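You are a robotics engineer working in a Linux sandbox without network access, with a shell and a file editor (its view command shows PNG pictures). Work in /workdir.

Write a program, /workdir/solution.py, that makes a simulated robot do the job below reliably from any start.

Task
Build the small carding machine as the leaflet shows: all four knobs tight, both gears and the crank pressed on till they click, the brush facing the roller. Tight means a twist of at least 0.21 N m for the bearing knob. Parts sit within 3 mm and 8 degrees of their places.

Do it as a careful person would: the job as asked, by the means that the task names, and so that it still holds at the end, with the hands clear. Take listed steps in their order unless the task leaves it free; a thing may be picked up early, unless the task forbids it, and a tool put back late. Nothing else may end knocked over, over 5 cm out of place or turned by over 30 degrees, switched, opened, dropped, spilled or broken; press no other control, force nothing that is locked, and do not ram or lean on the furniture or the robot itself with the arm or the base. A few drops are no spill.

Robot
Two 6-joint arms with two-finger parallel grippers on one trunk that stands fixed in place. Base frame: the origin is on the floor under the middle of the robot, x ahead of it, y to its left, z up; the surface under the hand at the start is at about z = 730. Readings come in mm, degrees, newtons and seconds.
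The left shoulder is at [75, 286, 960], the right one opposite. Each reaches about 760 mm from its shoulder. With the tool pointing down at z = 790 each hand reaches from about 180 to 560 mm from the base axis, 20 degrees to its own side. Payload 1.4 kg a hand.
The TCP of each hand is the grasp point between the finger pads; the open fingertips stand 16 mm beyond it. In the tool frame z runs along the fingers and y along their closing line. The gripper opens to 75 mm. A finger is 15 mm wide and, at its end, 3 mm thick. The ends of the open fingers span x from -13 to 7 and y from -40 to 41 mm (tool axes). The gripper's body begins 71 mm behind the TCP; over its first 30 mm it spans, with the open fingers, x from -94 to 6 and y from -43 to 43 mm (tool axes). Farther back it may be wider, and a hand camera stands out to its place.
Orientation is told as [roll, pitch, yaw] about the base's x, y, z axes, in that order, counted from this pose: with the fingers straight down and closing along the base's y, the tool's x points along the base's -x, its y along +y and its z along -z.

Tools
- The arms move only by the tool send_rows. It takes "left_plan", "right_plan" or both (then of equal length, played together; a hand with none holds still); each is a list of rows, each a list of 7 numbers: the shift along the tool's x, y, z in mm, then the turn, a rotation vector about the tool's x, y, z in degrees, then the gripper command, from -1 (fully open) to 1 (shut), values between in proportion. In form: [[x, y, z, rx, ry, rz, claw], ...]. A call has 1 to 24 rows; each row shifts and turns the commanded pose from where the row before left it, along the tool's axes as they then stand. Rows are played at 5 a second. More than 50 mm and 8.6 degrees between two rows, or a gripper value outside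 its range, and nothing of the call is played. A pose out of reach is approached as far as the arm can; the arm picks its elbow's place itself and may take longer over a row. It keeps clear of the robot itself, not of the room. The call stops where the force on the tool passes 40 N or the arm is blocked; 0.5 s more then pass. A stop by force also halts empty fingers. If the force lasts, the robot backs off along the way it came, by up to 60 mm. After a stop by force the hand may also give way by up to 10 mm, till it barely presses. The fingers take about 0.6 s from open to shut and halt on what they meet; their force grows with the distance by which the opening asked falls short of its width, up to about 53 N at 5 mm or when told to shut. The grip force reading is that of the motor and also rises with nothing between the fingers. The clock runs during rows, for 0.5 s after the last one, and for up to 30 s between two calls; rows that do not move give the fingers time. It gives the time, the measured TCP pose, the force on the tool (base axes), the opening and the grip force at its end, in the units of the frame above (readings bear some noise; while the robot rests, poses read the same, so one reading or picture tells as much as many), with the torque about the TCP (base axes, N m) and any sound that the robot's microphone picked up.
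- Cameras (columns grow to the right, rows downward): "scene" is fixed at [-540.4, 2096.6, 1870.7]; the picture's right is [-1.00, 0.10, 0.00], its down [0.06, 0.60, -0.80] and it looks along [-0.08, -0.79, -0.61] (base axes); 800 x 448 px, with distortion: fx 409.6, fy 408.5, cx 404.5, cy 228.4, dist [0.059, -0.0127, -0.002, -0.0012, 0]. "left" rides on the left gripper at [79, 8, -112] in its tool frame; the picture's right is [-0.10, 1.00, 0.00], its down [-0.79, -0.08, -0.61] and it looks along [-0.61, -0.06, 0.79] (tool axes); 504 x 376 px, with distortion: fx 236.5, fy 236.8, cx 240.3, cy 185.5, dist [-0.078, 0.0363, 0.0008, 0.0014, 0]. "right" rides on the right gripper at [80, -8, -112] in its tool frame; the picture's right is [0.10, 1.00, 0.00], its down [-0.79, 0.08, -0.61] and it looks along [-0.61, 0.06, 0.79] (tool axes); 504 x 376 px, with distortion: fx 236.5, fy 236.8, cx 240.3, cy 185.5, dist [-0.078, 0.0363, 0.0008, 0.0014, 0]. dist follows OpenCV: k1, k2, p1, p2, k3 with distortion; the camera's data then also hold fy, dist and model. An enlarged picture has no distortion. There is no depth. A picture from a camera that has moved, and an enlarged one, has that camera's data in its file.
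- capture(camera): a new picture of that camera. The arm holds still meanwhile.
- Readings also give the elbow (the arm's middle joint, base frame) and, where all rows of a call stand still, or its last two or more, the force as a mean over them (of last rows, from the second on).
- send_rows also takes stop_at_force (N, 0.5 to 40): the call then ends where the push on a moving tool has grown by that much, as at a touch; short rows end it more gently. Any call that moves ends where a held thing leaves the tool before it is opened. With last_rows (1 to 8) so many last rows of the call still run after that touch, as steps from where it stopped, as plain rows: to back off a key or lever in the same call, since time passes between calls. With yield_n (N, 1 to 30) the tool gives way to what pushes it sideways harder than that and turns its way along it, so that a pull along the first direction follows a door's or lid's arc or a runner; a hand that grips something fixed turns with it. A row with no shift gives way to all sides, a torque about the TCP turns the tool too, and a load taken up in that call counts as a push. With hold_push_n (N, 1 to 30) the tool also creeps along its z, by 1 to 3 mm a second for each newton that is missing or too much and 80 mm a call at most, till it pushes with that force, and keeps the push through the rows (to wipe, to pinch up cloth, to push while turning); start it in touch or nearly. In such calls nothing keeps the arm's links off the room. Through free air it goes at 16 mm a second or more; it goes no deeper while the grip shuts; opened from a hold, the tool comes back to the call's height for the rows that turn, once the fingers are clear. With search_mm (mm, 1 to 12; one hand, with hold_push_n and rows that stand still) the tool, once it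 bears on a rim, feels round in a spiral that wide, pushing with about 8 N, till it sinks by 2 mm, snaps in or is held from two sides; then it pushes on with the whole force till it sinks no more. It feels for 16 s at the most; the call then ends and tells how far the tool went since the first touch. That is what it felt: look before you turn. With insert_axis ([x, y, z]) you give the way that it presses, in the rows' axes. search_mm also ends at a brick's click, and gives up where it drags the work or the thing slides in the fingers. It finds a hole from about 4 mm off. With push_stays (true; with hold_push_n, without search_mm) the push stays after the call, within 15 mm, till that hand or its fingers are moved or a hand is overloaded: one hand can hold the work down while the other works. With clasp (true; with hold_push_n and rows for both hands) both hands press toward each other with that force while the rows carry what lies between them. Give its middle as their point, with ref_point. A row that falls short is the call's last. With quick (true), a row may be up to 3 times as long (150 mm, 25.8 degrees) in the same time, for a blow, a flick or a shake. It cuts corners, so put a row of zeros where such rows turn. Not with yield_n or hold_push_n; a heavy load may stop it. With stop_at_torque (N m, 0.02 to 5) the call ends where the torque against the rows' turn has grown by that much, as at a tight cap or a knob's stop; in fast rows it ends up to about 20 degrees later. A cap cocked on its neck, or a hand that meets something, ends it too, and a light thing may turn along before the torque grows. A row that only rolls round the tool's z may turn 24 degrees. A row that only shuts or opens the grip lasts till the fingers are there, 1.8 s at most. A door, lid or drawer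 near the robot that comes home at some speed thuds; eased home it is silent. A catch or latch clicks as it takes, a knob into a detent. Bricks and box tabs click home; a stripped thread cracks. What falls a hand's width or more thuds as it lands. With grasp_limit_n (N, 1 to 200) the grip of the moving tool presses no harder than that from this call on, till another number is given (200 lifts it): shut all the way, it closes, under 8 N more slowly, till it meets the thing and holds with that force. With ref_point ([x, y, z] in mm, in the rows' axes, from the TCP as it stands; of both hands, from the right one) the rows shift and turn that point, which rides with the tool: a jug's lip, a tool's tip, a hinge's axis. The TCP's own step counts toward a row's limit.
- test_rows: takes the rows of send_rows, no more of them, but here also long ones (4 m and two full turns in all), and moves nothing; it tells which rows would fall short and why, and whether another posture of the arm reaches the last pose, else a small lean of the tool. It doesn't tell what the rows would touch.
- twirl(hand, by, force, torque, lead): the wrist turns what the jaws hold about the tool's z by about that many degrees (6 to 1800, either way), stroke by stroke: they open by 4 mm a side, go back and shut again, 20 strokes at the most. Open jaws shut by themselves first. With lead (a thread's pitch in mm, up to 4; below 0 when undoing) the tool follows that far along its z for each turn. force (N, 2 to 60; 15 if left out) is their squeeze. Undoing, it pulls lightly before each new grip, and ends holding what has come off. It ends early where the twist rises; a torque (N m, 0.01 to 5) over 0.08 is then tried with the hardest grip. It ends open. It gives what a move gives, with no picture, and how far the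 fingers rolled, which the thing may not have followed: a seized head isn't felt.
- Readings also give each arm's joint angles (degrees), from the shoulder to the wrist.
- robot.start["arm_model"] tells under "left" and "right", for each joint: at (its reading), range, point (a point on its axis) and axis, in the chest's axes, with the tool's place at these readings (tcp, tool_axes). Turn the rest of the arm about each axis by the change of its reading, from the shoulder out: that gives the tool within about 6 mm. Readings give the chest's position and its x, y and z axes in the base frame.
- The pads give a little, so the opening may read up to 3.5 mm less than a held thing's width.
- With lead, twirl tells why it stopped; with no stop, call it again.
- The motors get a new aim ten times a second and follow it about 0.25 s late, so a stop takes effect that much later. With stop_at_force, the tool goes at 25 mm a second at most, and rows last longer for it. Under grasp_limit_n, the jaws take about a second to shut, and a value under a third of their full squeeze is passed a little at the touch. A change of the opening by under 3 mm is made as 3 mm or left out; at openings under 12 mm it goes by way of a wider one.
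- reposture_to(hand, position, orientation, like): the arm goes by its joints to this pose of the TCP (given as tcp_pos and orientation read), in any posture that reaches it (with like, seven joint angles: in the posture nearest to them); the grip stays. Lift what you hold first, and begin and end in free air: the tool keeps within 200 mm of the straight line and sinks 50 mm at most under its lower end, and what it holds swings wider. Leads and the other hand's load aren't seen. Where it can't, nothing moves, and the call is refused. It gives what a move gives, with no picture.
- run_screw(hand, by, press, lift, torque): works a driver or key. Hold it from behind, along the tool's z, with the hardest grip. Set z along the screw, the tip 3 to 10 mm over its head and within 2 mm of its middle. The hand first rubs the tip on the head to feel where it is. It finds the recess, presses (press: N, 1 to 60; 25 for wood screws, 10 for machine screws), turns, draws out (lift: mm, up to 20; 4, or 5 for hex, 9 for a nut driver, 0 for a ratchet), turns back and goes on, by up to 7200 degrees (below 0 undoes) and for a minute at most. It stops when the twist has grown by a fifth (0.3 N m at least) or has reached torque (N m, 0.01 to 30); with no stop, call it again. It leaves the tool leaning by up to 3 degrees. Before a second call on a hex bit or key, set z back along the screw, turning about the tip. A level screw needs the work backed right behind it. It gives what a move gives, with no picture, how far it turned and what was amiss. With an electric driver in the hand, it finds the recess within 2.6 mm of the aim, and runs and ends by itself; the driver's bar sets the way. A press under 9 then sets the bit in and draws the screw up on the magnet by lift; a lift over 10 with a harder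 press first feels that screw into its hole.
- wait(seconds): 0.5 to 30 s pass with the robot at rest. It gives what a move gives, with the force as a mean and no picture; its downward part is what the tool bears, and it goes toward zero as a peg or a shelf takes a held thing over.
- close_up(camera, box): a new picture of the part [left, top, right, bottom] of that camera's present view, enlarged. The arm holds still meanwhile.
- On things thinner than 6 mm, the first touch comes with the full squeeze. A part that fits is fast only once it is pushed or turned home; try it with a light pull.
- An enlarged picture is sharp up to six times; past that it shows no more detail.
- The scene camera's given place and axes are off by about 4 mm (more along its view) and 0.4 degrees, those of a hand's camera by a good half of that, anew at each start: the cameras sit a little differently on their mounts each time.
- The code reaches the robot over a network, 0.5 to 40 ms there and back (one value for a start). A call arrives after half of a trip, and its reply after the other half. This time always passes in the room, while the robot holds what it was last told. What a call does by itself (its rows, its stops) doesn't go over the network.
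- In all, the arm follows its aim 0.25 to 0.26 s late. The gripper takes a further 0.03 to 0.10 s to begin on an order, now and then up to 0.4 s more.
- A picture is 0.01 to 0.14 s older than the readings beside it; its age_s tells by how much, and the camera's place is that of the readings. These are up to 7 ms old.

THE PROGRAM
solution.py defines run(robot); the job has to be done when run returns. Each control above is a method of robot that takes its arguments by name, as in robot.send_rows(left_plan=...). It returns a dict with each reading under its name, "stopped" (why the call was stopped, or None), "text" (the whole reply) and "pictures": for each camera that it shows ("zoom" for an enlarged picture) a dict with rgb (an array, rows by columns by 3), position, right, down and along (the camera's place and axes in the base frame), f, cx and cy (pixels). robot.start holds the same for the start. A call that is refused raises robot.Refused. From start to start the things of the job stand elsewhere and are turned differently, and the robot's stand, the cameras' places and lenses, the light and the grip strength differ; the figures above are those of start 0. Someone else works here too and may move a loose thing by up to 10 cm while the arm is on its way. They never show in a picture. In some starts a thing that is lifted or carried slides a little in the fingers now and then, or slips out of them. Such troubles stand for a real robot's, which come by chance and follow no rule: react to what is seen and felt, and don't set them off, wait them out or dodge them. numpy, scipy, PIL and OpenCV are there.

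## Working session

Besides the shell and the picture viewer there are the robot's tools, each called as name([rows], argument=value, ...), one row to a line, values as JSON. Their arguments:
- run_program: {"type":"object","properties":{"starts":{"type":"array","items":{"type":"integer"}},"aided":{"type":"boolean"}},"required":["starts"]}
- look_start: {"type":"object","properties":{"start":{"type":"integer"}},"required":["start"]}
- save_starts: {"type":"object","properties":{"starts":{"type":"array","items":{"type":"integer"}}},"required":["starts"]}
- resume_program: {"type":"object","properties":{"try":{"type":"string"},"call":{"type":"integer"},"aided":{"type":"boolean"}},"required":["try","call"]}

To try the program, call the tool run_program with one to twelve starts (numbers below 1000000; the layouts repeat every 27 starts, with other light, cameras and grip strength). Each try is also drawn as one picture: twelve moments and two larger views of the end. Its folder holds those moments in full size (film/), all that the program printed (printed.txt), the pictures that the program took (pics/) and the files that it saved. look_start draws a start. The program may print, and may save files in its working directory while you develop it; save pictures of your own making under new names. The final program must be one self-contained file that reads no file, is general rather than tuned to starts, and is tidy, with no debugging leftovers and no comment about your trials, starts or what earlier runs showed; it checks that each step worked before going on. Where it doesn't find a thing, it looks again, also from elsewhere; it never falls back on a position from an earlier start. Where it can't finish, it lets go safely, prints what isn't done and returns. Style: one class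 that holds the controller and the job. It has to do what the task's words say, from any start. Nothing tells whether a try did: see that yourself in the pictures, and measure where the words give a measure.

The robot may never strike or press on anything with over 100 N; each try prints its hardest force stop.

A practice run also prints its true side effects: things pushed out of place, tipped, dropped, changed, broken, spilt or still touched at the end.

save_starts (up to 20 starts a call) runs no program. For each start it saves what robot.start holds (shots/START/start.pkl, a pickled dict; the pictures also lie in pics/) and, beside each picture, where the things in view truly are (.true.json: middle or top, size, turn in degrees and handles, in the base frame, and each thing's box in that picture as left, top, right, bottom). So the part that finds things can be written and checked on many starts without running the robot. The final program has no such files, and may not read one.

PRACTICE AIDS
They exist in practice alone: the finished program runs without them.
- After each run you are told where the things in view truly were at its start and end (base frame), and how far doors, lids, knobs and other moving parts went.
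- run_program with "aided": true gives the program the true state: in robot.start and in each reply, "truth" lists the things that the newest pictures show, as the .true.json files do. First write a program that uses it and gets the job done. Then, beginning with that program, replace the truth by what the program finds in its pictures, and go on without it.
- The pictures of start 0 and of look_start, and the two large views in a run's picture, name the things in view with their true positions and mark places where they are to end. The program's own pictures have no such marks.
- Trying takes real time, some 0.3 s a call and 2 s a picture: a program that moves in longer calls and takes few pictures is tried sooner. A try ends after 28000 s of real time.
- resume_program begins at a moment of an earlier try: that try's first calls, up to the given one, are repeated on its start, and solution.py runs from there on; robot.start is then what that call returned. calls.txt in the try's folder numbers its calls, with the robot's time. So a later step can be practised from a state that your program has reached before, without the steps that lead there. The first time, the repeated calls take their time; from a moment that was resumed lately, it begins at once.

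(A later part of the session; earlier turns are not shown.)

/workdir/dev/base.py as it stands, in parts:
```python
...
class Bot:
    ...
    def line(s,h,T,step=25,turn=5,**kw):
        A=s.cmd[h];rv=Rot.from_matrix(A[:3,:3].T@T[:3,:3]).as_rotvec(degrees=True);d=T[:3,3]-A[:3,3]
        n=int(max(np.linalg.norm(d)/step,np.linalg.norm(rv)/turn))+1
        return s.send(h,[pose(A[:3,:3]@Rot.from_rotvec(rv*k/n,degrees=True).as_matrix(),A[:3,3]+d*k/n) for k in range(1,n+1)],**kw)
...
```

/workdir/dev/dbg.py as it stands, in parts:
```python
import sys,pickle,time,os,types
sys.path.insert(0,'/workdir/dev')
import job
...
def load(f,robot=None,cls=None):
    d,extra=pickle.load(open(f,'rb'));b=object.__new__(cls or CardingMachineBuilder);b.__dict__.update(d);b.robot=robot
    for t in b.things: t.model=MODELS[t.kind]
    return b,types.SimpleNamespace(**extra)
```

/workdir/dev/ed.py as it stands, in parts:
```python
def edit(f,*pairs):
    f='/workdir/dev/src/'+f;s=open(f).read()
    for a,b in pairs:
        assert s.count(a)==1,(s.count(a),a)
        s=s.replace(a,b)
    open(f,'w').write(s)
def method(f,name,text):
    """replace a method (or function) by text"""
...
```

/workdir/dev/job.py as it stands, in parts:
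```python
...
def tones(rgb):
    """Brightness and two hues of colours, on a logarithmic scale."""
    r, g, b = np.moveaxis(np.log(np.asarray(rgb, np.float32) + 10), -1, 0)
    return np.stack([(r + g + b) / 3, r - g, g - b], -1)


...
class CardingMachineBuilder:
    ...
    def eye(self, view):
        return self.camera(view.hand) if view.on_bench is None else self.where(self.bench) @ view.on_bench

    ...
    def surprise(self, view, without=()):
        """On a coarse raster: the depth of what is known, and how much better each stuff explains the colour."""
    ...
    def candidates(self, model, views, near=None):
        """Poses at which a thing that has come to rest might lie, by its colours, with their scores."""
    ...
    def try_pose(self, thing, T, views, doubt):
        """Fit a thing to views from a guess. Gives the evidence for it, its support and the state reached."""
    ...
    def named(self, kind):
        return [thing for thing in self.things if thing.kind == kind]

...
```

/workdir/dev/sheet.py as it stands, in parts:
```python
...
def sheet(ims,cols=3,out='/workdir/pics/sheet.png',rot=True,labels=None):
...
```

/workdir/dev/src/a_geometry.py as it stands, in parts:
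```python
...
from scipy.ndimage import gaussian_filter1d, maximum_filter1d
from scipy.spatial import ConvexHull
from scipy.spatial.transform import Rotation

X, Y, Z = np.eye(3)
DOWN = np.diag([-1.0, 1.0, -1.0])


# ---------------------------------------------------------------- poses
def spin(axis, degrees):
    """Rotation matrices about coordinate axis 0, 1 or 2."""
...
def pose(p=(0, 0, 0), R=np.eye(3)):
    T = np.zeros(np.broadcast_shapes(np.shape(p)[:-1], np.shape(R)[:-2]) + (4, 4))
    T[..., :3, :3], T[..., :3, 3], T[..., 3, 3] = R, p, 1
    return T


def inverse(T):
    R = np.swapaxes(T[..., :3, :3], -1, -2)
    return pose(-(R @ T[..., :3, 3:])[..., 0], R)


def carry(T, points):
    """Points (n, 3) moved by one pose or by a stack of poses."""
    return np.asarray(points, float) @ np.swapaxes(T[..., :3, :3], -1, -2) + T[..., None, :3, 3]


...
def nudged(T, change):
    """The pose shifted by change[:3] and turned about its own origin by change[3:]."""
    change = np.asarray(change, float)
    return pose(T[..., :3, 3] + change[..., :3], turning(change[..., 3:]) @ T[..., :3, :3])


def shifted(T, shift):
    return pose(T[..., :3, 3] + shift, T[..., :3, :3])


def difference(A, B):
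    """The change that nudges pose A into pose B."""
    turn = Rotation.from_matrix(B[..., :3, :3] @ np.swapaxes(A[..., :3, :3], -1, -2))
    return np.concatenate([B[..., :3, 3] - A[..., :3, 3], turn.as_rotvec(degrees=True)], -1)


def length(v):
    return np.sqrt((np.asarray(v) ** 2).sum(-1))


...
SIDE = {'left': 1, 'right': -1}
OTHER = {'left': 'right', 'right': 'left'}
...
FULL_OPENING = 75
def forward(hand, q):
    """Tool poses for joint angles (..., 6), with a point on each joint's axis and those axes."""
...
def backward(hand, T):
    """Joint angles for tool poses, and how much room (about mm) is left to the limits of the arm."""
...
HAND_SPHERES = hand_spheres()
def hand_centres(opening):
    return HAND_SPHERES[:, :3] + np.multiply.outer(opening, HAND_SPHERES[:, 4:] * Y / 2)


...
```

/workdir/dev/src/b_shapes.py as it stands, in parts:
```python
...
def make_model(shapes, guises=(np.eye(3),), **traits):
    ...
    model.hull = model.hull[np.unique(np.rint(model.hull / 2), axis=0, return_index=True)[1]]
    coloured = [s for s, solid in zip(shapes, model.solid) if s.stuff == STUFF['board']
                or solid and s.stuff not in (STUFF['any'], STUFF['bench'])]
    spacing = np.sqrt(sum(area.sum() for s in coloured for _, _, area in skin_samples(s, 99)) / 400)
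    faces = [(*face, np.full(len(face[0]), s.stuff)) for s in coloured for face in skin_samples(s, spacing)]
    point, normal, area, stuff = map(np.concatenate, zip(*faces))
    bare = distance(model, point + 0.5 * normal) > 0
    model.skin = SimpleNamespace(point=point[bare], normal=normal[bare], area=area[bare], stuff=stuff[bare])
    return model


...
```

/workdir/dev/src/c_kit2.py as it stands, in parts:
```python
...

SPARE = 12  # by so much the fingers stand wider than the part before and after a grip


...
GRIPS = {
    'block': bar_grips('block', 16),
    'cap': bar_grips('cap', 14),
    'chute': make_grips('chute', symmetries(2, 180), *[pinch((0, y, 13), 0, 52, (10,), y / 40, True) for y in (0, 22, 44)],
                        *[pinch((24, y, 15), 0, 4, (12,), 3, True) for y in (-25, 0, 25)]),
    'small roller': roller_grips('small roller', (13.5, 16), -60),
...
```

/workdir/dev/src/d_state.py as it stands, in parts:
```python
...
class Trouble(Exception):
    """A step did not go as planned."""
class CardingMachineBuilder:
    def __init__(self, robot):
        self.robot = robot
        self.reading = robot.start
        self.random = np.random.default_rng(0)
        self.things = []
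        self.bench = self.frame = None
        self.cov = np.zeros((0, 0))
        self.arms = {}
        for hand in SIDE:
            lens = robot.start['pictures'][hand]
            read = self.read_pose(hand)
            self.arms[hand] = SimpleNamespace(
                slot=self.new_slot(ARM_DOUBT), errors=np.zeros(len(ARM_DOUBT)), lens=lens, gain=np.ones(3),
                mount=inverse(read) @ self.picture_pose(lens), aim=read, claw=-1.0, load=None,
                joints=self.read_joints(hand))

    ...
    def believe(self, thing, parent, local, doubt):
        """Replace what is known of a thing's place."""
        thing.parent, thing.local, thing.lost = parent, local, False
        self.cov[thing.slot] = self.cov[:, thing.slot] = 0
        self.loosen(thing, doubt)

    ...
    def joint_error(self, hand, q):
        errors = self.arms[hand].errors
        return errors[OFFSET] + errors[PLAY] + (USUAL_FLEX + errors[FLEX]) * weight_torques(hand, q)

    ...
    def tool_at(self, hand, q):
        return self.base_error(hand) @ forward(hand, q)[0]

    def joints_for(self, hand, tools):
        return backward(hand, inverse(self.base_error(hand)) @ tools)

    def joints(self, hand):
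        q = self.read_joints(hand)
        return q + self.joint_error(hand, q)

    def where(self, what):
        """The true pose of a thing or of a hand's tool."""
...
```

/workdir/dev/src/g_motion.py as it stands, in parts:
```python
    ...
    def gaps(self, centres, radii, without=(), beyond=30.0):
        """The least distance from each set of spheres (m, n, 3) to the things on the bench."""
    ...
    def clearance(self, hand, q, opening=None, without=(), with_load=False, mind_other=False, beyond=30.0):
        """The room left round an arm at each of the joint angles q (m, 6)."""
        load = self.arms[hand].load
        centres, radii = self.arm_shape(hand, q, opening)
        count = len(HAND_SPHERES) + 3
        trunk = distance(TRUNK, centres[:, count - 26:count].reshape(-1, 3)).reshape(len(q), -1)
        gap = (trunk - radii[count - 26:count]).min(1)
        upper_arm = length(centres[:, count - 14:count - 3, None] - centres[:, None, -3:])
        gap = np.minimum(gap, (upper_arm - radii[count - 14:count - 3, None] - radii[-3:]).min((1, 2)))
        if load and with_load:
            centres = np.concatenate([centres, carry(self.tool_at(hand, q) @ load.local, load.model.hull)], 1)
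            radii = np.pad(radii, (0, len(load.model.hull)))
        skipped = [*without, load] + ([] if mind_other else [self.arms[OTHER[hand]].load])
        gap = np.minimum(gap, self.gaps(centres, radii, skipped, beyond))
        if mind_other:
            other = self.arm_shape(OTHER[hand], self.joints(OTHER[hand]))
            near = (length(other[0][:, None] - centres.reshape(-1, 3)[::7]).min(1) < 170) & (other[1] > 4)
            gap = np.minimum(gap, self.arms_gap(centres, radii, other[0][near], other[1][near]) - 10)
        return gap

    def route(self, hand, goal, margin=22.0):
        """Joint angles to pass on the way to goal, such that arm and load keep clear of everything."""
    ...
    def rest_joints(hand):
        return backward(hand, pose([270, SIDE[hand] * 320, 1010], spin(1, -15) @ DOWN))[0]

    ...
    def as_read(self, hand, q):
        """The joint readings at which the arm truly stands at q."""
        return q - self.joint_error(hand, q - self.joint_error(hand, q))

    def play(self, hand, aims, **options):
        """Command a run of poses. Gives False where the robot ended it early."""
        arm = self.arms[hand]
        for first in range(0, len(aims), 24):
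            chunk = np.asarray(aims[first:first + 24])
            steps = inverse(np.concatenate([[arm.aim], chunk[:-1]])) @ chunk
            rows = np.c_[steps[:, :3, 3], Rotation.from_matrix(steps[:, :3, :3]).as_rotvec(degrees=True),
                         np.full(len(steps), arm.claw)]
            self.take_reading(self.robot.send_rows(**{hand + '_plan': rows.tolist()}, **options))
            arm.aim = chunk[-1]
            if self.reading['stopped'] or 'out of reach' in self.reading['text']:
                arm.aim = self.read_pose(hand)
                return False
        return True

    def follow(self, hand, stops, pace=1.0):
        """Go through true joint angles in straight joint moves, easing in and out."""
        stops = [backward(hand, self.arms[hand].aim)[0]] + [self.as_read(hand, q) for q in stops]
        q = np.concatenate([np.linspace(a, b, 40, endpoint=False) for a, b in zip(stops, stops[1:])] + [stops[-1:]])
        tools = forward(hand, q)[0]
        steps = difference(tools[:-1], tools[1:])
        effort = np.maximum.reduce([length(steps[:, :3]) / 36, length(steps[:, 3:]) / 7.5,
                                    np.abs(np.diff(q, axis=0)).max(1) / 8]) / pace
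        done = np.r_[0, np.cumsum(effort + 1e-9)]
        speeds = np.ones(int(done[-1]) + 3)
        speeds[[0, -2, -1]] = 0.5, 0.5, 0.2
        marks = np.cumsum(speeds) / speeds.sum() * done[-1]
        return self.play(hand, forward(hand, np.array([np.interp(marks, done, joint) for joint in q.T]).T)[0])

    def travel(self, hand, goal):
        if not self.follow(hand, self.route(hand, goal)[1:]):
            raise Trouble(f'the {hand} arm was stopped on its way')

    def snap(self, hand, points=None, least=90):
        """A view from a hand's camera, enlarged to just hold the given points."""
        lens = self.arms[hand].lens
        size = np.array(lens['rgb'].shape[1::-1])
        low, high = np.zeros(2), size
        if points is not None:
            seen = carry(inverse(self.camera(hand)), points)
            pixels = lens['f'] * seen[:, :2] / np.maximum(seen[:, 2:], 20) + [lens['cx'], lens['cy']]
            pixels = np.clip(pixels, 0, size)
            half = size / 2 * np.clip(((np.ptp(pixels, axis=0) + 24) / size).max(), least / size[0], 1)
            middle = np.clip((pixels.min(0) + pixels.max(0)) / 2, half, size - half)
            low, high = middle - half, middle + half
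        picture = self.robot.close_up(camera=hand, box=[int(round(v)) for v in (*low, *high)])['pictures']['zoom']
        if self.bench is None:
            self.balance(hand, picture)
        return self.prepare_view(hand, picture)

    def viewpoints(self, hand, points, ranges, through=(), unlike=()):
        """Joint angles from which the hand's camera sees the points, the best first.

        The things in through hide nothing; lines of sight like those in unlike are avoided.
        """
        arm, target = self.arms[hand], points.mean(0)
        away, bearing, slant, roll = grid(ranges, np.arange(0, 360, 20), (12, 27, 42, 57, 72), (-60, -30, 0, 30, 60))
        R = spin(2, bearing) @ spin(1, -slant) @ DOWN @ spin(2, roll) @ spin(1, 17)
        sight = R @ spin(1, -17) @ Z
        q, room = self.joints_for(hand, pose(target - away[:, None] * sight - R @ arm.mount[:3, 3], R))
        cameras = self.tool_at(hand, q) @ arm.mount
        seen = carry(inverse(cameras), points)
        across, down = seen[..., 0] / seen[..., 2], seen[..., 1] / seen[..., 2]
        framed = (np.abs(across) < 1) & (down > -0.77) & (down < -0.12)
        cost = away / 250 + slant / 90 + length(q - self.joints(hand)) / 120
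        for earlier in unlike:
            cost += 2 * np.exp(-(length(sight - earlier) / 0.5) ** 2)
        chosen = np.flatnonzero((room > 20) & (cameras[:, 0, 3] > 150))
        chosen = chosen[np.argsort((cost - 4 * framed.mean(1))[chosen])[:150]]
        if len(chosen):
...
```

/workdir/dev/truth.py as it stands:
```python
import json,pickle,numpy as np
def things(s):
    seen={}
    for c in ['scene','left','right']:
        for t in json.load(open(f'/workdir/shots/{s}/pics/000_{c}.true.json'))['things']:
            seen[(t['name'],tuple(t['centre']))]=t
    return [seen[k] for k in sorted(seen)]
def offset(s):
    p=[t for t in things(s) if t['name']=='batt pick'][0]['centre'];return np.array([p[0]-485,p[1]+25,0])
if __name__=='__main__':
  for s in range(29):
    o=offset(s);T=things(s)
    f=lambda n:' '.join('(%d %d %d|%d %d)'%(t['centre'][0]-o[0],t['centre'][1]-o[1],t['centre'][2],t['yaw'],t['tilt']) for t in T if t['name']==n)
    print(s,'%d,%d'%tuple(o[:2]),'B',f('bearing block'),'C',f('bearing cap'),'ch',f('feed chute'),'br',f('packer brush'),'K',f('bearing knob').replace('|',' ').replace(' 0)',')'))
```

```bash
cd /workdir/dev; cat >> src/c_kit2.py <<'EOF'


def seat(name, kind, place, entry, spots, way=Z, turns=(np.eye(3),)):
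    """A part's place on the frame. Its spots meet the frame when it is still entry short of there, along way."""
    return SimpleNamespace(name=name, kind=kind, poses=pose(place, np.array(turns)), entry=entry, way=way,
                           spots=np.array(spots, float), part=None)


def leaflet():
    """The seats in the order in which they are filled."""
    rails = {'far': 40, 'near': -40}
    studs = {f'{rail} {end}': (x, y) for rail, x in rails.items() for end, y in (('left', 108), ('right', -108))}
    return [
        seat('feed chute', 'chute', (0, 122.5, 48), 9, [(0, -27.5, 0), (0, 27.5, 0)]),
        *[seat(f'{rail} block', 'block', (x, 0, 74), 47, [(0, -108, -8), (0, 108, -8)]) for rail, x in rails.items()],
        seat('large roller', 'large roller', (0, -40.5, 82), 6, [(-40, 0, -5), (40, 0, -5)]),
        seat('small roller', 'small roller', (0, 40.5, 82), 6, [(-40, 0, -5), (40, 0, -5)]),
        *[seat(f'{rail} cap', 'cap', (x, 0, 89), 31, [(0, -108, -7), (0, 108, -7)]) for rail, x in rails.items()],
        *[seat(f'{stud} washer', 'washer', (*at, 96), 17, [(0, 0, 0)]) for stud, at in studs.items()],
        *[seat(f'{stud} knob', 'knob', (*at, 100), 13, [(0, 0, 0)]) for stud, at in studs.items()],
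        seat('large gear', 'large gear', (-59, 40.5, 82), 11, [(5, 0, 0)], -X),
        seat('small gear', 'small gear', (-59, -40.5, 82), 24, [(5, 0, 0)], -X),
        seat('crank', 'crank', (-71, -40.5, 82), 13, [(6, 0, 0)], -X, spin(0, np.arange(0, 360, 30))),
        seat('pick', 'pick', (42, 172, 74), 50, [(0, 0, -50)]),
        seat('brush', 'brush', (0, -130, 62), 26, [(0, 0, -26)]),
    ]
EOF
python3 - <<'EOF'
import sys;sys.path.insert(0,'/workdir/dev')
from ed import *
edit('a_geometry.py',("DOWN = np.diag([-1.0, 1.0, -1.0])\n","DOWN = np.diag([-1.0, 1.0, -1.0])\nCUBE = np.array(list(itertools.product((-1.0, 1.0), repeat=3)))\n"),
 ("from scipy.spatial import ConvexHull\n","from scipy.spatial import ConvexHull\nfrom scipy.spatial.distance import cdist\n"))
edit('b_shapes.py',("    return model\n","    model.cloud = np.r_[model.hull[::len(model.hull) // 150 + 1], model.skin.point[::5]]\n    return model\n"))
edit('d_state.py',("aim=read, claw=-1.0, load=None,","aim=read, sag=np.zeros(6), claw=-1.0, load=None,"),
 ("        self.bench = self.frame = None\n","        self.bench = self.frame = None\n        self.seats = leaflet()\n"))
method('d_state.py','loosen','''
    def loosen(self, thing, doubt, pivot=None):
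        """Add doubt along and about the parent's axes; the turns are about the pivot or the thing's origin."""
        spread = np.diag(np.array(doubt, float))
        if pivot is not None:
            spread[:3, 3:] = np.cross(np.radians(spread[3:, 3:]), thing.local[:3, 3] - pivot).T
        self.cov[thing.slot, thing.slot] += spread @ spread.T
''')
edit('g_motion.py',("load.local, load.model.hull)], 1)\n            radii = np.pad(radii, (0, len(load.model.hull)))","load.local, load.model.cloud)], 1)\n            radii = np.pad(radii, (0, len(load.model.cloud)))"),
 ("rows.tolist()","rows.round(4).tolist()"),
 ("""        stops = [backward(hand, self.arms[hand].aim)[0]] + [self.as_read(hand, q) for q in stops]
""","""        self.arms[hand].sag = np.zeros(6)
        stops = [backward(hand, self.arms[hand].aim)[0]] + [self.as_read(hand, q) for q in stops]
"""))
method('g_motion.py','travel','''
    def travel(self, hand, goal):
        """Go to true joint angles by a clear way; the other arm makes room if it has to."""
        other = OTHER[hand]
        try:
            if self.clearance(hand, goal[None], with_load=True, mind_other=True)[0] < min(
                    20, self.clearance(hand, goal[None], with_load=True)[0]) and not self.arms[other].load:
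                self.rest(other)
            stops = self.route(hand, goal)
        except Trouble:
            self.rest(other)
            stops = self.route(hand, goal)
        self.go_through(hand, stops)

    def go_through(self, hand, stops):
        if not self.follow(hand, stops[1:]):
            raise Trouble(f'the {hand} arm was stopped on its way')

    def rest(self, hand):
        if np.abs(self.joints(hand) - self.rest_joints(hand)).max() > 4:
            self.go_through(hand, self.route(hand, self.rest_joints(hand)))

    def trace(self, hand, tools, **options):
        """Lead the tool through true poses that lie close together."""
        q = self.as_read(hand, self.joints_for(hand, tools)[0]) + self.arms[hand].sag
        return self.play(hand, forward(hand, q)[0], **options)

    def aimed(self, hand):
        """The true pose that the tool would have if nothing held it back."""
        q = backward(hand, self.arms[hand].aim)[0] - self.arms[hand].sag
        return self.tool_at(hand, q + self.joint_error(hand, q))

    def glide(self, hand, goal, step=8.0, **options):
        """Move the tool along a straight line."""
        start = self.aimed(hand)
        change = difference(start, goal)
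        count = int(max(length(change[:3]), 2 * length(change[3:])) / step) + 1
        return self.trace(hand, nudged(start, np.outer(np.arange(1, count + 1) / count, change)), **options)

    def settle(self, hand, goal, spots, tolerance, way=Z):
        """Correct the aim till spots that ride on the tool stand within tolerance; along way counts less."""
        for _ in range(7):
            if not self.glide(hand, goal):
                raise Trouble(f'the {hand} hand was stopped')
            here = self.where(hand)
            miss = carry(here, spots) - carry(goal, spots)
            if length(miss - 0.6 * np.outer(miss @ way, way)).max() < tolerance:
                return
            wanted, reached = self.joints_for(hand, np.array([goal, here]))[0]
            self.arms[hand].sag = np.clip(self.arms[hand].sag + 0.75 * (wanted - reached), -4, 4)

    def fingers(self, hand, opening):
        self.arms[hand].claw = float(np.clip(1 - 2 * opening / FULL_OPENING, -1, 1))
        self.play(hand, [self.arms[hand].aim])
''')
EOF
cat > src/h_planning.py <<'EOF'

    # ------------------------------------------------------------ choosing grips

    def hold_costs(self, hand, tools, widths, way, without):
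        """What it costs to stand at each tool pose, to back off from it, and to draw the part out along way."""
        stages = np.stack([tools, tools @ pose(-BACK_OFF * Z), shifted(tools, way / 2), shifted(tools, way)])
        q, room = self.joints_for(hand, stages)
        room, costs = room.min(0), np.full(len(tools), np.inf)
        body = carry(tools, [[-44, 0, -110]])[:, 0]
        left = np.flatnonzero((room > 5) & (body[:, 2] > self.where(self.bench)[2, 3] + 25))
        gap = np.full(len(tools), np.inf)
        for stage in q:
            if len(left):
                found = self.clearance(hand, stage[left], widths[left] + SPARE, without, beyond=9)
                gap[left] = np.minimum(gap[left], found)
                left = left[found > 0.5]
        costs[left] = 40 / room[left] + 4 * np.exp(-gap[left] / 2.5) + 1.5 * (1 + tools[left, 2, 2])
        return costs

    def way_out(self, thing):
        """The shift that frees a part from its seat or from what stands round it."""
        T, frame = self.where(thing), self.where(self.frame)
        for place in self.seats:
            short, aside = self.offset(thing, place)
            if place.kind == thing.kind and short.min() < place.entry and aside.max() < 4:
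                return frame[:3, :3] @ place.way * (place.entry - short.min() + 12)
        rises = np.arange(15, 80, 10)
        free = self.gaps(carry(shifted(T, np.outer(rises, Z)), thing.model.cloud), 0.0, [thing]) > 8
        return rises[free.argmax()] * Z

    def offset(self, thing, place):
        """How far the spots of a part are short of its seat, and how far to the side of it."""
        on_frame = inverse(self.where(self.frame)) @ self.where(thing) @ GRIPS[thing.kind].turns
        miss = carry(on_frame, place.spots) - carry(place.poses[0], place.spots)
        miss = miss[length(miss).max(1).argmin()]
        short = miss @ place.way
        return short, length(miss - np.outer(short, place.way))

    def seat_costs(self, hand, thing, place, tools, widths):
        """Costs (seat pose, grip) of bringing a part home with each of the grips."""
        frame = self.where(self.frame)
        way = frame[:3, :3] @ place.way * (place.entry + HOVER)
        return np.array([self.hold_costs(hand, T @ tools, widths, way, [thing]) for T in frame @ place.poses])

    def end_costs(self, thing, place):
        """For each hand and grip, the cost at the seat of the best grip of that family."""
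        grips, costs = GRIPS[thing.kind], {}
        for hand in SIDE:
            each = self.seat_costs(hand, thing, place, grips.tool, grips.width).min(0)
            costs[hand] = np.tile(each.reshape(len(grips.turns), -1).min(0), len(grips.turns))
        return costs

    def start_costs(self, thing):
        grips, way = GRIPS[thing.kind], self.way_out(thing)
        return {hand: self.hold_costs(hand, self.where(thing) @ grips.tool, grips.width, way, [thing]) for hand in SIDE}

    def meeting_poses(self, thing, count):
        """Poses in the free air between the arms at which a part might change hands."""
        places = self.random.uniform([260, -110, 890], [420, 110, 1000], (count, 3))
        return pose(places, Rotation.random(count, self.random).as_matrix()) @ pose(-thing.model.centre)

    def meeting_costs(self, hand, poses, tools):
        """Costs (pose, grip) of holding a part in the air with each of the grips."""
        held = poses[:, None] @ tools
        room = np.minimum(self.joints_for(hand, held)[1], self.joints_for(hand, held @ pose(-BACK_OFF * Z))[1])
        crossing = SIDE[hand] * held[..., 1, 2]
        fit = (room > 15) & (held[..., 2, 2] < 0.35) & (crossing < 0.3)
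        return np.where(fit, 40 / np.maximum(room, 15) + crossing + 1, np.inf)

    @staticmethod
    def hands_apart(tools, widths, other_tools, other_widths):
        """The room between two hands on one part, for each pair of grips."""
        radii = HAND_SPHERES[:, 3] + 0.06 * (14 - HAND_SPHERES[:, 2])
        others = carry(other_tools, hand_centres(other_widths + SPARE)).reshape(-1, 3)
        return np.array([((cdist(own, others) - radii[:, None]).min(0).reshape(len(other_tools), -1) - radii).min(1)
                         for own in carry(tools, hand_centres(widths + SPARE))])

    def plan(self, thing, starts, ends):
        """The cheapest run of holds (hand, tool pose on the part, width) that brings a part to its seat."""
        grips, nodes = GRIPS[thing.kind], {}
        for hand in SIDE:
            noise = self.random.uniform(0, 3, len(grips.cost))
            ranks = [np.argsort(grips.cost + cost + noise)[:count]
                     for cost, count in ((starts[hand], 45), (ends[hand], 60), (noise, 45))]
            chosen = np.unique(np.concatenate(ranks + [[(grips.cost + starts[hand] + ends[hand]).argmin()]]))
            nodes[hand] = SimpleNamespace(tool=grips.tool[chosen], width=grips.width[chosen], cost=grips.cost[chosen],
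                                          start=starts[hand][chosen], end=ends[hand][chosen])
        if thing.parent in SIDE:
            own, width = nodes[thing.parent], self.arms[thing.parent].width
            own.tool[0], own.width[0], own.cost[0], own.start[0] = inverse(thing.local), width, 0, 0
            own.end[0] = ends['held']
        runs = {hand: [(cost, [(hand, k)]) for k, cost in enumerate(n.cost + n.start)] for hand, n in nodes.items()}
        best, links = (np.inf, None), None
        for handovers in range(3):
            done = [(cost + end, run) for hand in SIDE for (cost, run), end in zip(runs[hand], nodes[hand].end)]
            best = min([best] + done, key=lambda item: item[0])
            if best[0] < (handovers + 1) * (HANDOVER + 4) or handovers == 2:
                break
            links = links or self.links(thing, nodes)
            totals = {hand: np.array([cost for cost, _ in runs[OTHER[hand]]])[:, None] + links[hand] for hand in SIDE}
            runs = {hand: [(totals[hand][i, k] + nodes[hand].cost[k], runs[OTHER[hand]][i][1] + [(hand, k)])
                           for k, i in enumerate(totals[hand].argmin(0))] for hand in SIDE}
        if best[1] is None:
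            raise Trouble(f'no grip brings the {thing.kind} to its place')
        return [SimpleNamespace(hand=hand, tool=nodes[hand].tool[k], width=nodes[hand].width[k], cost=best[0])
                for hand, k in best[1]]

    def links(self, thing, nodes):
        """For each taking hand, the cost (giver's grip, taker's grip) of a handover."""
        left, right, poses = nodes['left'], nodes['right'], self.meeting_poses(thing, 300)
        strain = np.full((len(left.tool), len(right.tool)), np.inf)
        for a, b in zip(self.meeting_costs('left', poses, left.tool), self.meeting_costs('right', poses, right.tool)):
            strain = np.minimum(strain, a[:, None] + b)
        apart = self.hands_apart(left.tool, left.width, right.tool, right.width)
        cost = np.where(apart > 2, HANDOVER + strain + 5 * np.exp(-np.abs(apart) / 4), np.inf)
        return {'right': cost, 'left': cost.T}
EOF
cat >> src/c_kit2.py <<'EOF'
EOF
python3 - <<'EOF'
import sys;sys.path.insert(0,'/workdir/dev')
from ed import *
edit('c_kit2.py',("SPARE = 12  # by so much the fingers stand wider than the part before and after a grip\n","""SPARE = 10  # by so much the fingers stand wider than the part before and after a grip
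BACK_OFF = 32  # from so far behind the grip the hand comes in
HOVER = 12  # so far short of the first touch a part is lined up with its seat
HANDOVER = 8  # what passing a part from hand to hand costs when grips are compared
"""))
edit('d_state.py',("claw=-1.0, load=None,","claw=-1.0, load=None, width=0.0,"))
edit('h_planning.py',("""            short, aside = self.offset(thing, place)
            if place.kind == thing.kind and short.min() < place.entry and aside.max() < 4:
                return frame[:3, :3] @ place.way * (place.entry - short.min() + 12)
""","""            short, aside = self.offset(thing, place)
            if place.kind == thing.kind and short.min() < place.entry and aside.max() < 4:
                return frame[:3, :3] @ place.way * (place.entry - short.min() + HOVER)
"""),("if thing.parent in SIDE:","if isinstance(thing.parent, str):"))
EOF
cat > t5.py <<'EOF'
from dbg import *
from truth import offset
def do(s,move=None):
    b,x=load(f'/workdir/dev/st/found{s}.pkl');b.seats=leaflet();out=f'{s} {offset(s)[:2]}';t0=time.time()
    for a in b.arms.values(): a.sag=np.zeros(6);a.width=0
    if move: b.frame.local=nudged(b.frame.local,[move[0],move[1],0,0,0,move[2]])
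    used=[]
    for p in b.seats:
        parts=[t for t in b.named(p.kind) if not t.lost and not any(t is u for u in used)]
        if not parts: out+=f' | {p.name} none';continue
        ends=b.end_costs(parts[0],p);st=[b.start_costs(t) for t in parts];g=GRIPS[p.kind]
        k=int(np.argmin([min(min((g.cost+a[h]+ends[h]).min(),(g.cost+a[h]).min()+30) for h in SIDE) for a in st]));t=parts[k]
        nm=''.join(w[0] for w in p.name.split()) if ' ' in p.name else p.name
        try:
            r=b.plan(t,st[k],ends);out+=f' {nm}:'+''.join(h.hand[0].upper() for h in r)+'%.0f'%r[0].cost
        except Trouble: out+=f' {nm}:!!'+('s' if all(np.isinf(v).all() for v in st[k].values()) else '')+('e' if all(np.isinf(v).all() for v in ends.values()) else '')
        used.append(t);b.believe(t,b.frame,p.poses[len(p.poses)//2],[.1]*6)
    print(out,'%.0fs'%(time.time()-t0),flush=True)
if __name__=='__main__':
    for s in eval(sys.argv[1]): do(s,eval(sys.argv[2]) if len(sys.argv)>2 else None)
EOF
python3 build.py; (python3 t5.py "[22,11,1,4,16,6]" & python3 t5.py "[12,17,5,19,0,18]"; wait)
```

```text
12 [-100.  150.] fc:L3 fb:L8 | near block none lr:L2 sr:R4 fc:RL22 nc:RL15 flw:L3 frw:R4 nlw:L2 nrw:R3 flk:L1 frk:R2 | near left knob none | near right knob none lg:L1 sg:R4 crank:R1 pick:L1 brush:LR16 11s
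22 [-150.   50.] fc:L4 fb:L5 nb:L3 lr:L2 sr:R2 fc:RL16 nc:R8 flw:L3 frw:R3 nlw:L2 nrw:R2 flk:L1 frk:R1 nlk:L1 nrk:R2 lg:L1 sg:!!e crank:R1 pick:L1 brush:R3 12s
11 [-150.    0.] fc:L6 fb:L5 nb:L3 lr:L2 sr:R2 fc:RL17 nc:R7 flw:L3 frw:R3 nlw:L3 nrw:R2 flk:L2 frk:R1 nlk:L4 | near right knob none lg:L1 sg:!!e crank:R1 pick:L1 brush:R3 12s
17 [-100.  150.] fc:L4 fb:L10 nb:LR16 lr:L2 sr:L11 fc:!!e nc:RL16 flw:L4 frw:L5 nlw:L2 nrw:R3 flk:L2 frk:R2 nlk:L1 nrk:L4 lg:L1 sg:R5 crank:R2 pick:L1 brush:R4 14s
1 [-150.  150.] fc:L5 fb:L4 nb:L3 lr:L1 sr:R3 fc:RL17 nc:RL18 flw:L2 frw:L4 nlw:L2 nrw:L3 flk:L1 | far right knob none | near left knob none | near right knob none lg:L1 sg:R5 crank:R1 pick:L1 brush:R4 10s
5 [-50. 100.] fc:LRL26 fb:!!e nb:L4 lr:L8 sr:R11 fc:!!e nc:RL17 flw:L6 frw:R6 nlw:L3 nrw:R4 flk:L2 frk:R2 nlk:L1 nrk:LRL26 lg:L2 sg:R4 crank:R2 pick:L2 brush:RLR34 13s
4 [-150.    0.] fc:L4 fb:L12 nb:L5 lr:L2 sr:R2 fc:RL16 nc:R7 flw:L3 frw:R3 nlw:L3 nrw:R2 flk:L2 frk:R2 | near left knob none | near right knob none lg:L1 sg:!!e crank:R1 pick:L1 brush:LR17 10s
19 [-50. 200.] fc:L7 fb:!!e nb:L5 lr:L7 sr:L11 fc:!!e nc:RL18 flw:L6 frw:R7 nlw:L3 nrw:R5 flk:L2 frk:L2 nlk:L2 nrk:L6 lg:L2 sg:R5 crank:R2 pick:L2 brush:LRL26 12s
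16 [-150.    0.] fc:L7 fb:L5 nb:L3 lr:L2 sr:R2 fc:RL16 nc:R7 flw:L3 frw:R3 nlw:L3 nrw:R2 flk:L2 frk:R1 nlk:L2 nrk:!!s lg:L1 sg:!!e crank:R1 pick:L1 brush:RLR25 12s
0 [0. 0.] fc:!!e fb:!!e nb:!!e lr:L8 sr:R11 fc:!!e nc:RL19 flw:L7 frw:R7 nlw:L5 nrw:R5 flk:L3 frk:R3 nlk:L2 | near right knob none lg:L3 sg:R4 crank:R2 pick:L2 brush:LR17 10s
6 [-100.  150.] fc:L5 fb:L7 nb:L3 lr:L2 sr:L11 fc:RL18 nc:RL17 flw:L3 frw:R5 nlw:L2 nrw:R3 flk:L1 frk:R2 nlk:L1 nrk:L2 lg:L1 sg:R4 crank:R2 pick:L1 brush:!!s 12s
18 [ 50. 150.] fc:!!e fb:!!e nb:!!e lr:L8 sr:L12 fc:!!e nc:!!e flw:L13 frw:!!e nlw:L6 nrw:R7 flk:L3 frk:R4 nlk:L2 nrk:LR16 lg:!!e sg:R4 crank:R2 pick:L3 brush:!!e 11s
```

```bash
cd /workdir/dev; (python3 t3.py "[0,1,2,3,4,5,6,7,8,9,10,11]" "(0,)" > o1 & python3 t3.py "[12,14,15,16,17,18,19,20,21,22,23,25,26]" "(0,)" > o2; wait); cat o1 o2
```

```text
 0 | ch 0.96 | br 0.83 | bl 0.92 | bl 0.74 !!e4 t78/90 | ca 0.94 | ca 0.91 | kn 0.91 | kn 0.84 | kn 0.79 | knob NONE 41s
 1 | ch 0.86 | br 0.75 | bl 0.86 | bl 0.84 | ca 0.81 !!e3 t179/0 | ca 0.68 | kn 0.82 | kn 0.83 | knob NONE | knob NONE 45s
 2 | ch 0.93 | br 0.77 | bl 0.91 !!e5 t179/0 | bl 0.92 !!e9 t66/90 | ca 0.94 !!e3 t178/0 | ca 0.82 | kn 0.87 | kn 0.85 | kn 0.88 | kn 0.85 40s
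 3 | ch 0.77 | br 0.82 | bl 0.96 | bl 0.77 !!e13 t11/0 | ca 0.98 | ca 0.88 | kn 0.84 | kn 0.86 | kn 0.89 | kn 0.85 46s
 4 | ch 0.82 | br 0.72 | bl 0.92 | bl 0.95 !!e7 t2/0 | ca 0.97 | ca 0.78 | kn 0.83 | kn 0.85 | kn 0.85 | kn 0.69 42s
 5 | ch 0.89 | br 0.81 | bl 0.98 !!e5 t1/0 | bl 0.83 !!e4 t1/0 | ca 0.97 | ca 0.94 | kn 0.88 | kn 0.87 | kn 0.93 | kn 0.96 43s
 6 | ch 0.84 | br 0.77 | bl 0.85 | bl 0.91 | ca 0.93 | ca 0.93 | kn 0.85 | kn 0.76 | kn 0.86 | kn 0.79 44s
 7 | ch 0.72 | br 0.73 | bl 0.98 | bl 0.92 !!e2 t176/0 | ca 0.85 !!e4 t179/0 | ca 0.92 | kn 0.88 | knob NONE | knob NONE | kn 0.90 41s
 8 | ch 0.80 | br 0.78 | bl 0.91 | bl 0.80 | ca 0.79 !!e3 t180/0 | ca 0.72 | kn 0.90 | kn 0.88 | kn 0.94 | kn 0.73 !!e7 t24/0 43s
 9 | ch 0.81 | br 0.77 | bl 0.95 | bl 0.97 | ca 0.96 | ca 0.86 !!e1 t178/0 | kn 0.91 | kn 0.89 | knob NONE | knob NONE 38s
10 | ch 0.83 | br 0.75 | bl 0.86 | bl 0.95 | ca 0.98 | ca 0.91 | kn 0.91 | kn 0.86 | kn 0.83 | kn 0.64 44s
11 | ch 0.81 | br 0.89 | bl 0.97 | bl 0.98 | ca 0.96 | ca 0.98 | kn 0.83 | kn 0.82 | kn 0.80 | knob NONE 43s
12 | ch 0.82 | br 0.81 | bl 0.86 | bl 0.89 | ca 0.96 | ca 0.74 !!e3 t174/6 | kn 0.85 | kn 0.87 | kn 0.83 | kn 0.76 43s
14 | ch 0.85 | br 0.56 | bl 0.91 | bl 0.97 | ca 0.85 | ca 0.75 !!e3 t179/0 | kn 0.85 | kn 0.84 | kn 0.81 | kn 0.84 44s
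15 | ch 0.45 !!e263 t102/0 | br 0.73 | bl 0.81 | bl 0.50 !!e353 t99/0 | ca 0.96 !!e3 t178/0 | ca 0.87 | kn 0.85 | kn 0.74 !!e5 t12/0 | kn 0.64 !!e5 t163/0 | knob NONE 40s
16 | ch 0.85 | br 0.66 | bl 0.93 | bl 0.92 | ca 0.94 !!e3 t179/0 | ca 0.97 | kn 0.84 | kn 0.68 | kn 0.77 | kn 0.73 !!e4 t9/0 45s
17 | ch 0.79 | br 0.81 | bl 0.73 !!e4 t6/0 | bl 0.91 !!e1 t106/90 | ca 0.69 !!e5 t180/0 | ca 0.82 !!e8 t90/90 | kn 0.87 | kn 0.89 | kn 0.85 | kn 0.89 44s
18 | ch 0.84 | br 0.80 | bl 0.93 | bl 0.95 !!e2 t179/0 | ca 0.97 | ca 0.84 | kn 0.86 | kn 0.91 | kn 0.90 | kn 0.84 44s
19 | ch 0.86 | br 0.72 | bl 0.96 | bl 0.97 | ca 0.78 | ca 0.75 | kn 0.84 | kn 0.90 | kn 0.86 | kn 0.82 49s
20 | ch 0.88 | br 0.68 | bl 0.97 | bl 0.96 | ca 0.73 !!e9 t2/0 | ca 0.80 !!e6 t83/90 | kn 0.79 | kn 0.89 | kn 0.85 | kn 0.83 43s
21 | ch 0.88 | br 0.70 | bl 0.80 | bl 0.79 | ca 0.86 | ca 0.82 | kn 0.78 !!e4 t14/0 | kn 0.84 | kn 0.75 | kn 0.74 47s
22 | ch 0.85 | br 0.96 | bl 0.95 | bl 0.96 !!e4 t10/13 | ca 0.96 | ca 0.97 | kn 0.84 !!e3 t8/0 | kn 0.78 | kn 0.90 | kn 0.82 37s
23 | ch 0.86 | br 0.67 | bl 0.91 | bl 0.96 | ca 0.98 !!e4 t2/0 | ca 0.92 !!e2 t177/0 | kn 0.85 | kn 0.81 | kn 0.79 | kn 0.79 42s
25 | ch 0.82 | br 0.86 | bl 0.79 !!e4 t3/0 | bl 0.96 !!e6 t2/0 | ca 0.98 | ca 0.87 | kn 0.85 | kn 0.87 | kn 0.85 | kn 0.84 37s
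26 | ch 0.90 | br 0.68 | bl 0.95 | bl 0.90 !!e4 t125/0 | ca 0.91 | ca 0.84 !!e3 t14/4 | kn 0.83 | kn 0.90 | kn 0.80 | kn 0.82 22s
```

```bash
cd /workdir/dev; python3 t3.py "[9]" "(0,)"; ls -t *.png ../pics/*.png /tmp/*.png 2>/dev/null | head -3; cat sheet.py
```

```text
 9 | ch 0.81 | br 0.77 | bl 0.95 | bl 0.97 | ca 0.96 | ca 0.86 !!e1 t178/0 | kn 0.91 | kn 0.89 | knob NONE | knob NONE 20s
../pics/sheet.png
../pics/s5.png
../pics/s4.png
import sys,glob,cv2,numpy as np
def sheet(ims,cols=3,out='/workdir/pics/sheet.png',rot=True,labels=None):
    h,w=ims[0].shape[:2];rows=(len(ims)+cols-1)//cols
    W=np.zeros((rows*h,cols*w,3),np.uint8)
    for k,im in enumerate(ims):
        im=cv2.resize(im,(w,h))
        im=np.ascontiguousarray(im[::-1,::-1] if rot else im)
        cv2.putText(im,str(labels[k] if labels else k),(4,18),0,.6,(0,255,255),2)
        W[k//cols*h:k//cols*h+h,k%cols*w:k%cols*w+w]=im
    cv2.imwrite(out,W)
if __name__=='__main__':
    d=sorted(glob.glob('/workdir/runs/'+sys.argv[1]+'*'))[-1];fs=sorted(glob.glob(d+'/pics/*'+sys.argv[2]+'.png'))
    idx=eval(sys.argv[3]);idx=[i for i in idx if i<len(fs)]
    sheet([cv2.imread(fs[i]) for i in idx],labels=[f"{i}:{fs[i].split('/')[-1][:3]}" for i in idx],out=sys.argv[4] if len(sys.argv)>4 else '/workdir/pics/sheet.png')
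```

View /workdir/pics/sheet.png

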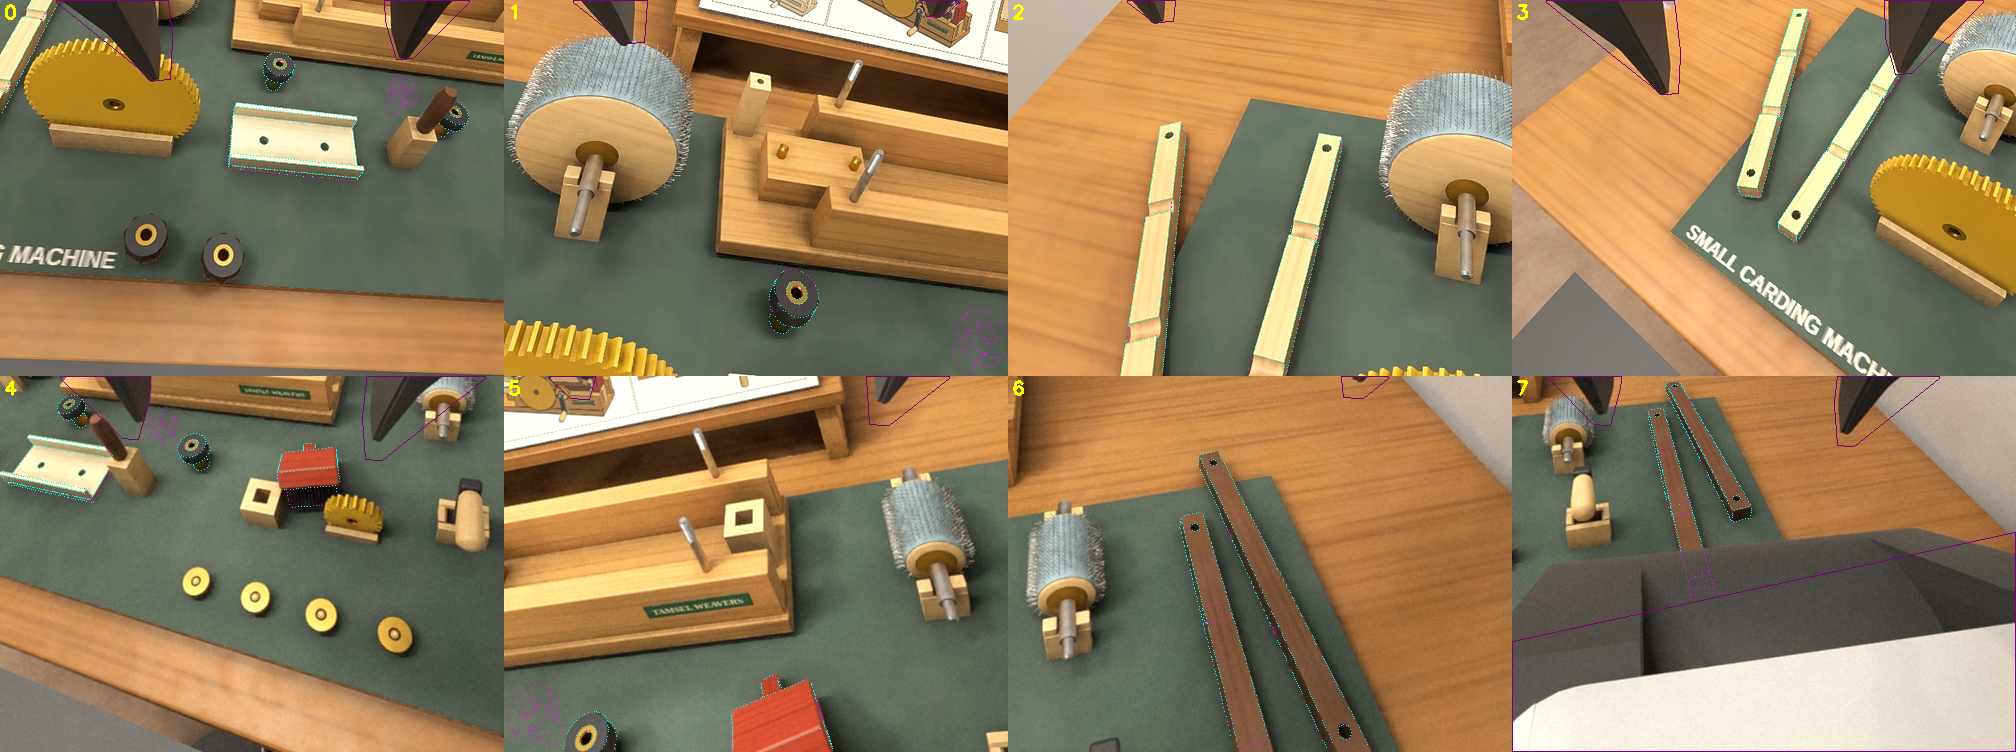

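```bash
cd /workdir/dev; cat > t4.py <<'EOF'
from t3 import *
s=int(sys.argv[1]);b,vs=do(s);vs=[v for v in vs if v.round==0]
t=b.things[-1];t.lost=True
P,S=b.candidates(t.model,vs)
for T,sc in zip(P,S):
    tr=b.try_pose(t,T,vs,[4,4,1.5,7,7,10]);t.lost=True
    print(carry(inverse(b.where(b.bench))@T,[t.model.centre])[0]+[540,-30,739],'tilt %.0f score %.2f sup %.2f ev %.1f'%(np.degrees(np.arccos(T[2,2])),sc,tr.support,tr.evidence))
v=vs[0]
m=b.surprise(v);ims=[]
for k in ('black','brass'):
  for sh in (0,1):
    ims.append(cv2.resize(cv2.applyColorMap(np.uint8(np.clip(m.ratio[STUFF[k],sh]*42+128,0,255)),cv2.COLORMAP_JET),(504,376),interpolation=0))
sheet(ims,2)
print(tones(v.rgb[376-250:376-240,504-212:504-207]).mean((0,1)),tones(v.rgb[376-280:376-270,504-300:504-290]).mean((0,1)))
EOF
python3 t4.py 9
```

```text
 9 | ch 0.81 | br 0.77 | bl 0.95 | bl 0.97 | ca 0.96 | ca 0.86 !!e1 t178/0 | kn 0.91 | kn 0.89 | knob NONE | knob NONE 21s
[ 433.29 -462.72  746.24] tilt 47 score 0.87 sup 0.10 ev -5.1
[ 431.21 -465.91  746.  ] tilt 46 score 0.87 sup 0.10 ev -5.4
[ 441.34 -361.68  750.82] tilt 70 score 0.85 sup 0.12 ev -5.0
[ 438.56 -365.19  750.64] tilt 70 score 0.85 sup 0.11 ev -5.3
[ 436.08 -413.26  750.72] tilt 71 score 0.85 sup 0.06 ev -6.3
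[ 437.17 -415.77  750.98] tilt 72 score 0.85 sup 0.06 ev -5.8
[ 440.34 -347.68  751.13] tilt 70 score 0.85 sup 0.09 ev -6.8
[ 438.51 -350.08  750.95] tilt 71 score 0.85 sup 0.15 ev -4.3
[ 439.35 -348.63  751.38] tilt 70 score 0.85 sup 0.09 ev -6.5
[ 433.13 -449.18  751.35] tilt 69 score 0.85 sup 0.08 ev -5.6
[ 437.43 -364.78  751.25] tilt 70 score 0.85 sup 0.12 ev -4.9
[ 437.41 -365.05  751.23] tilt 71 score 0.85 sup 0.10 ev -5.4
[4.51 0.04 0.05] [ 4.68 -0.11  0.14]
```

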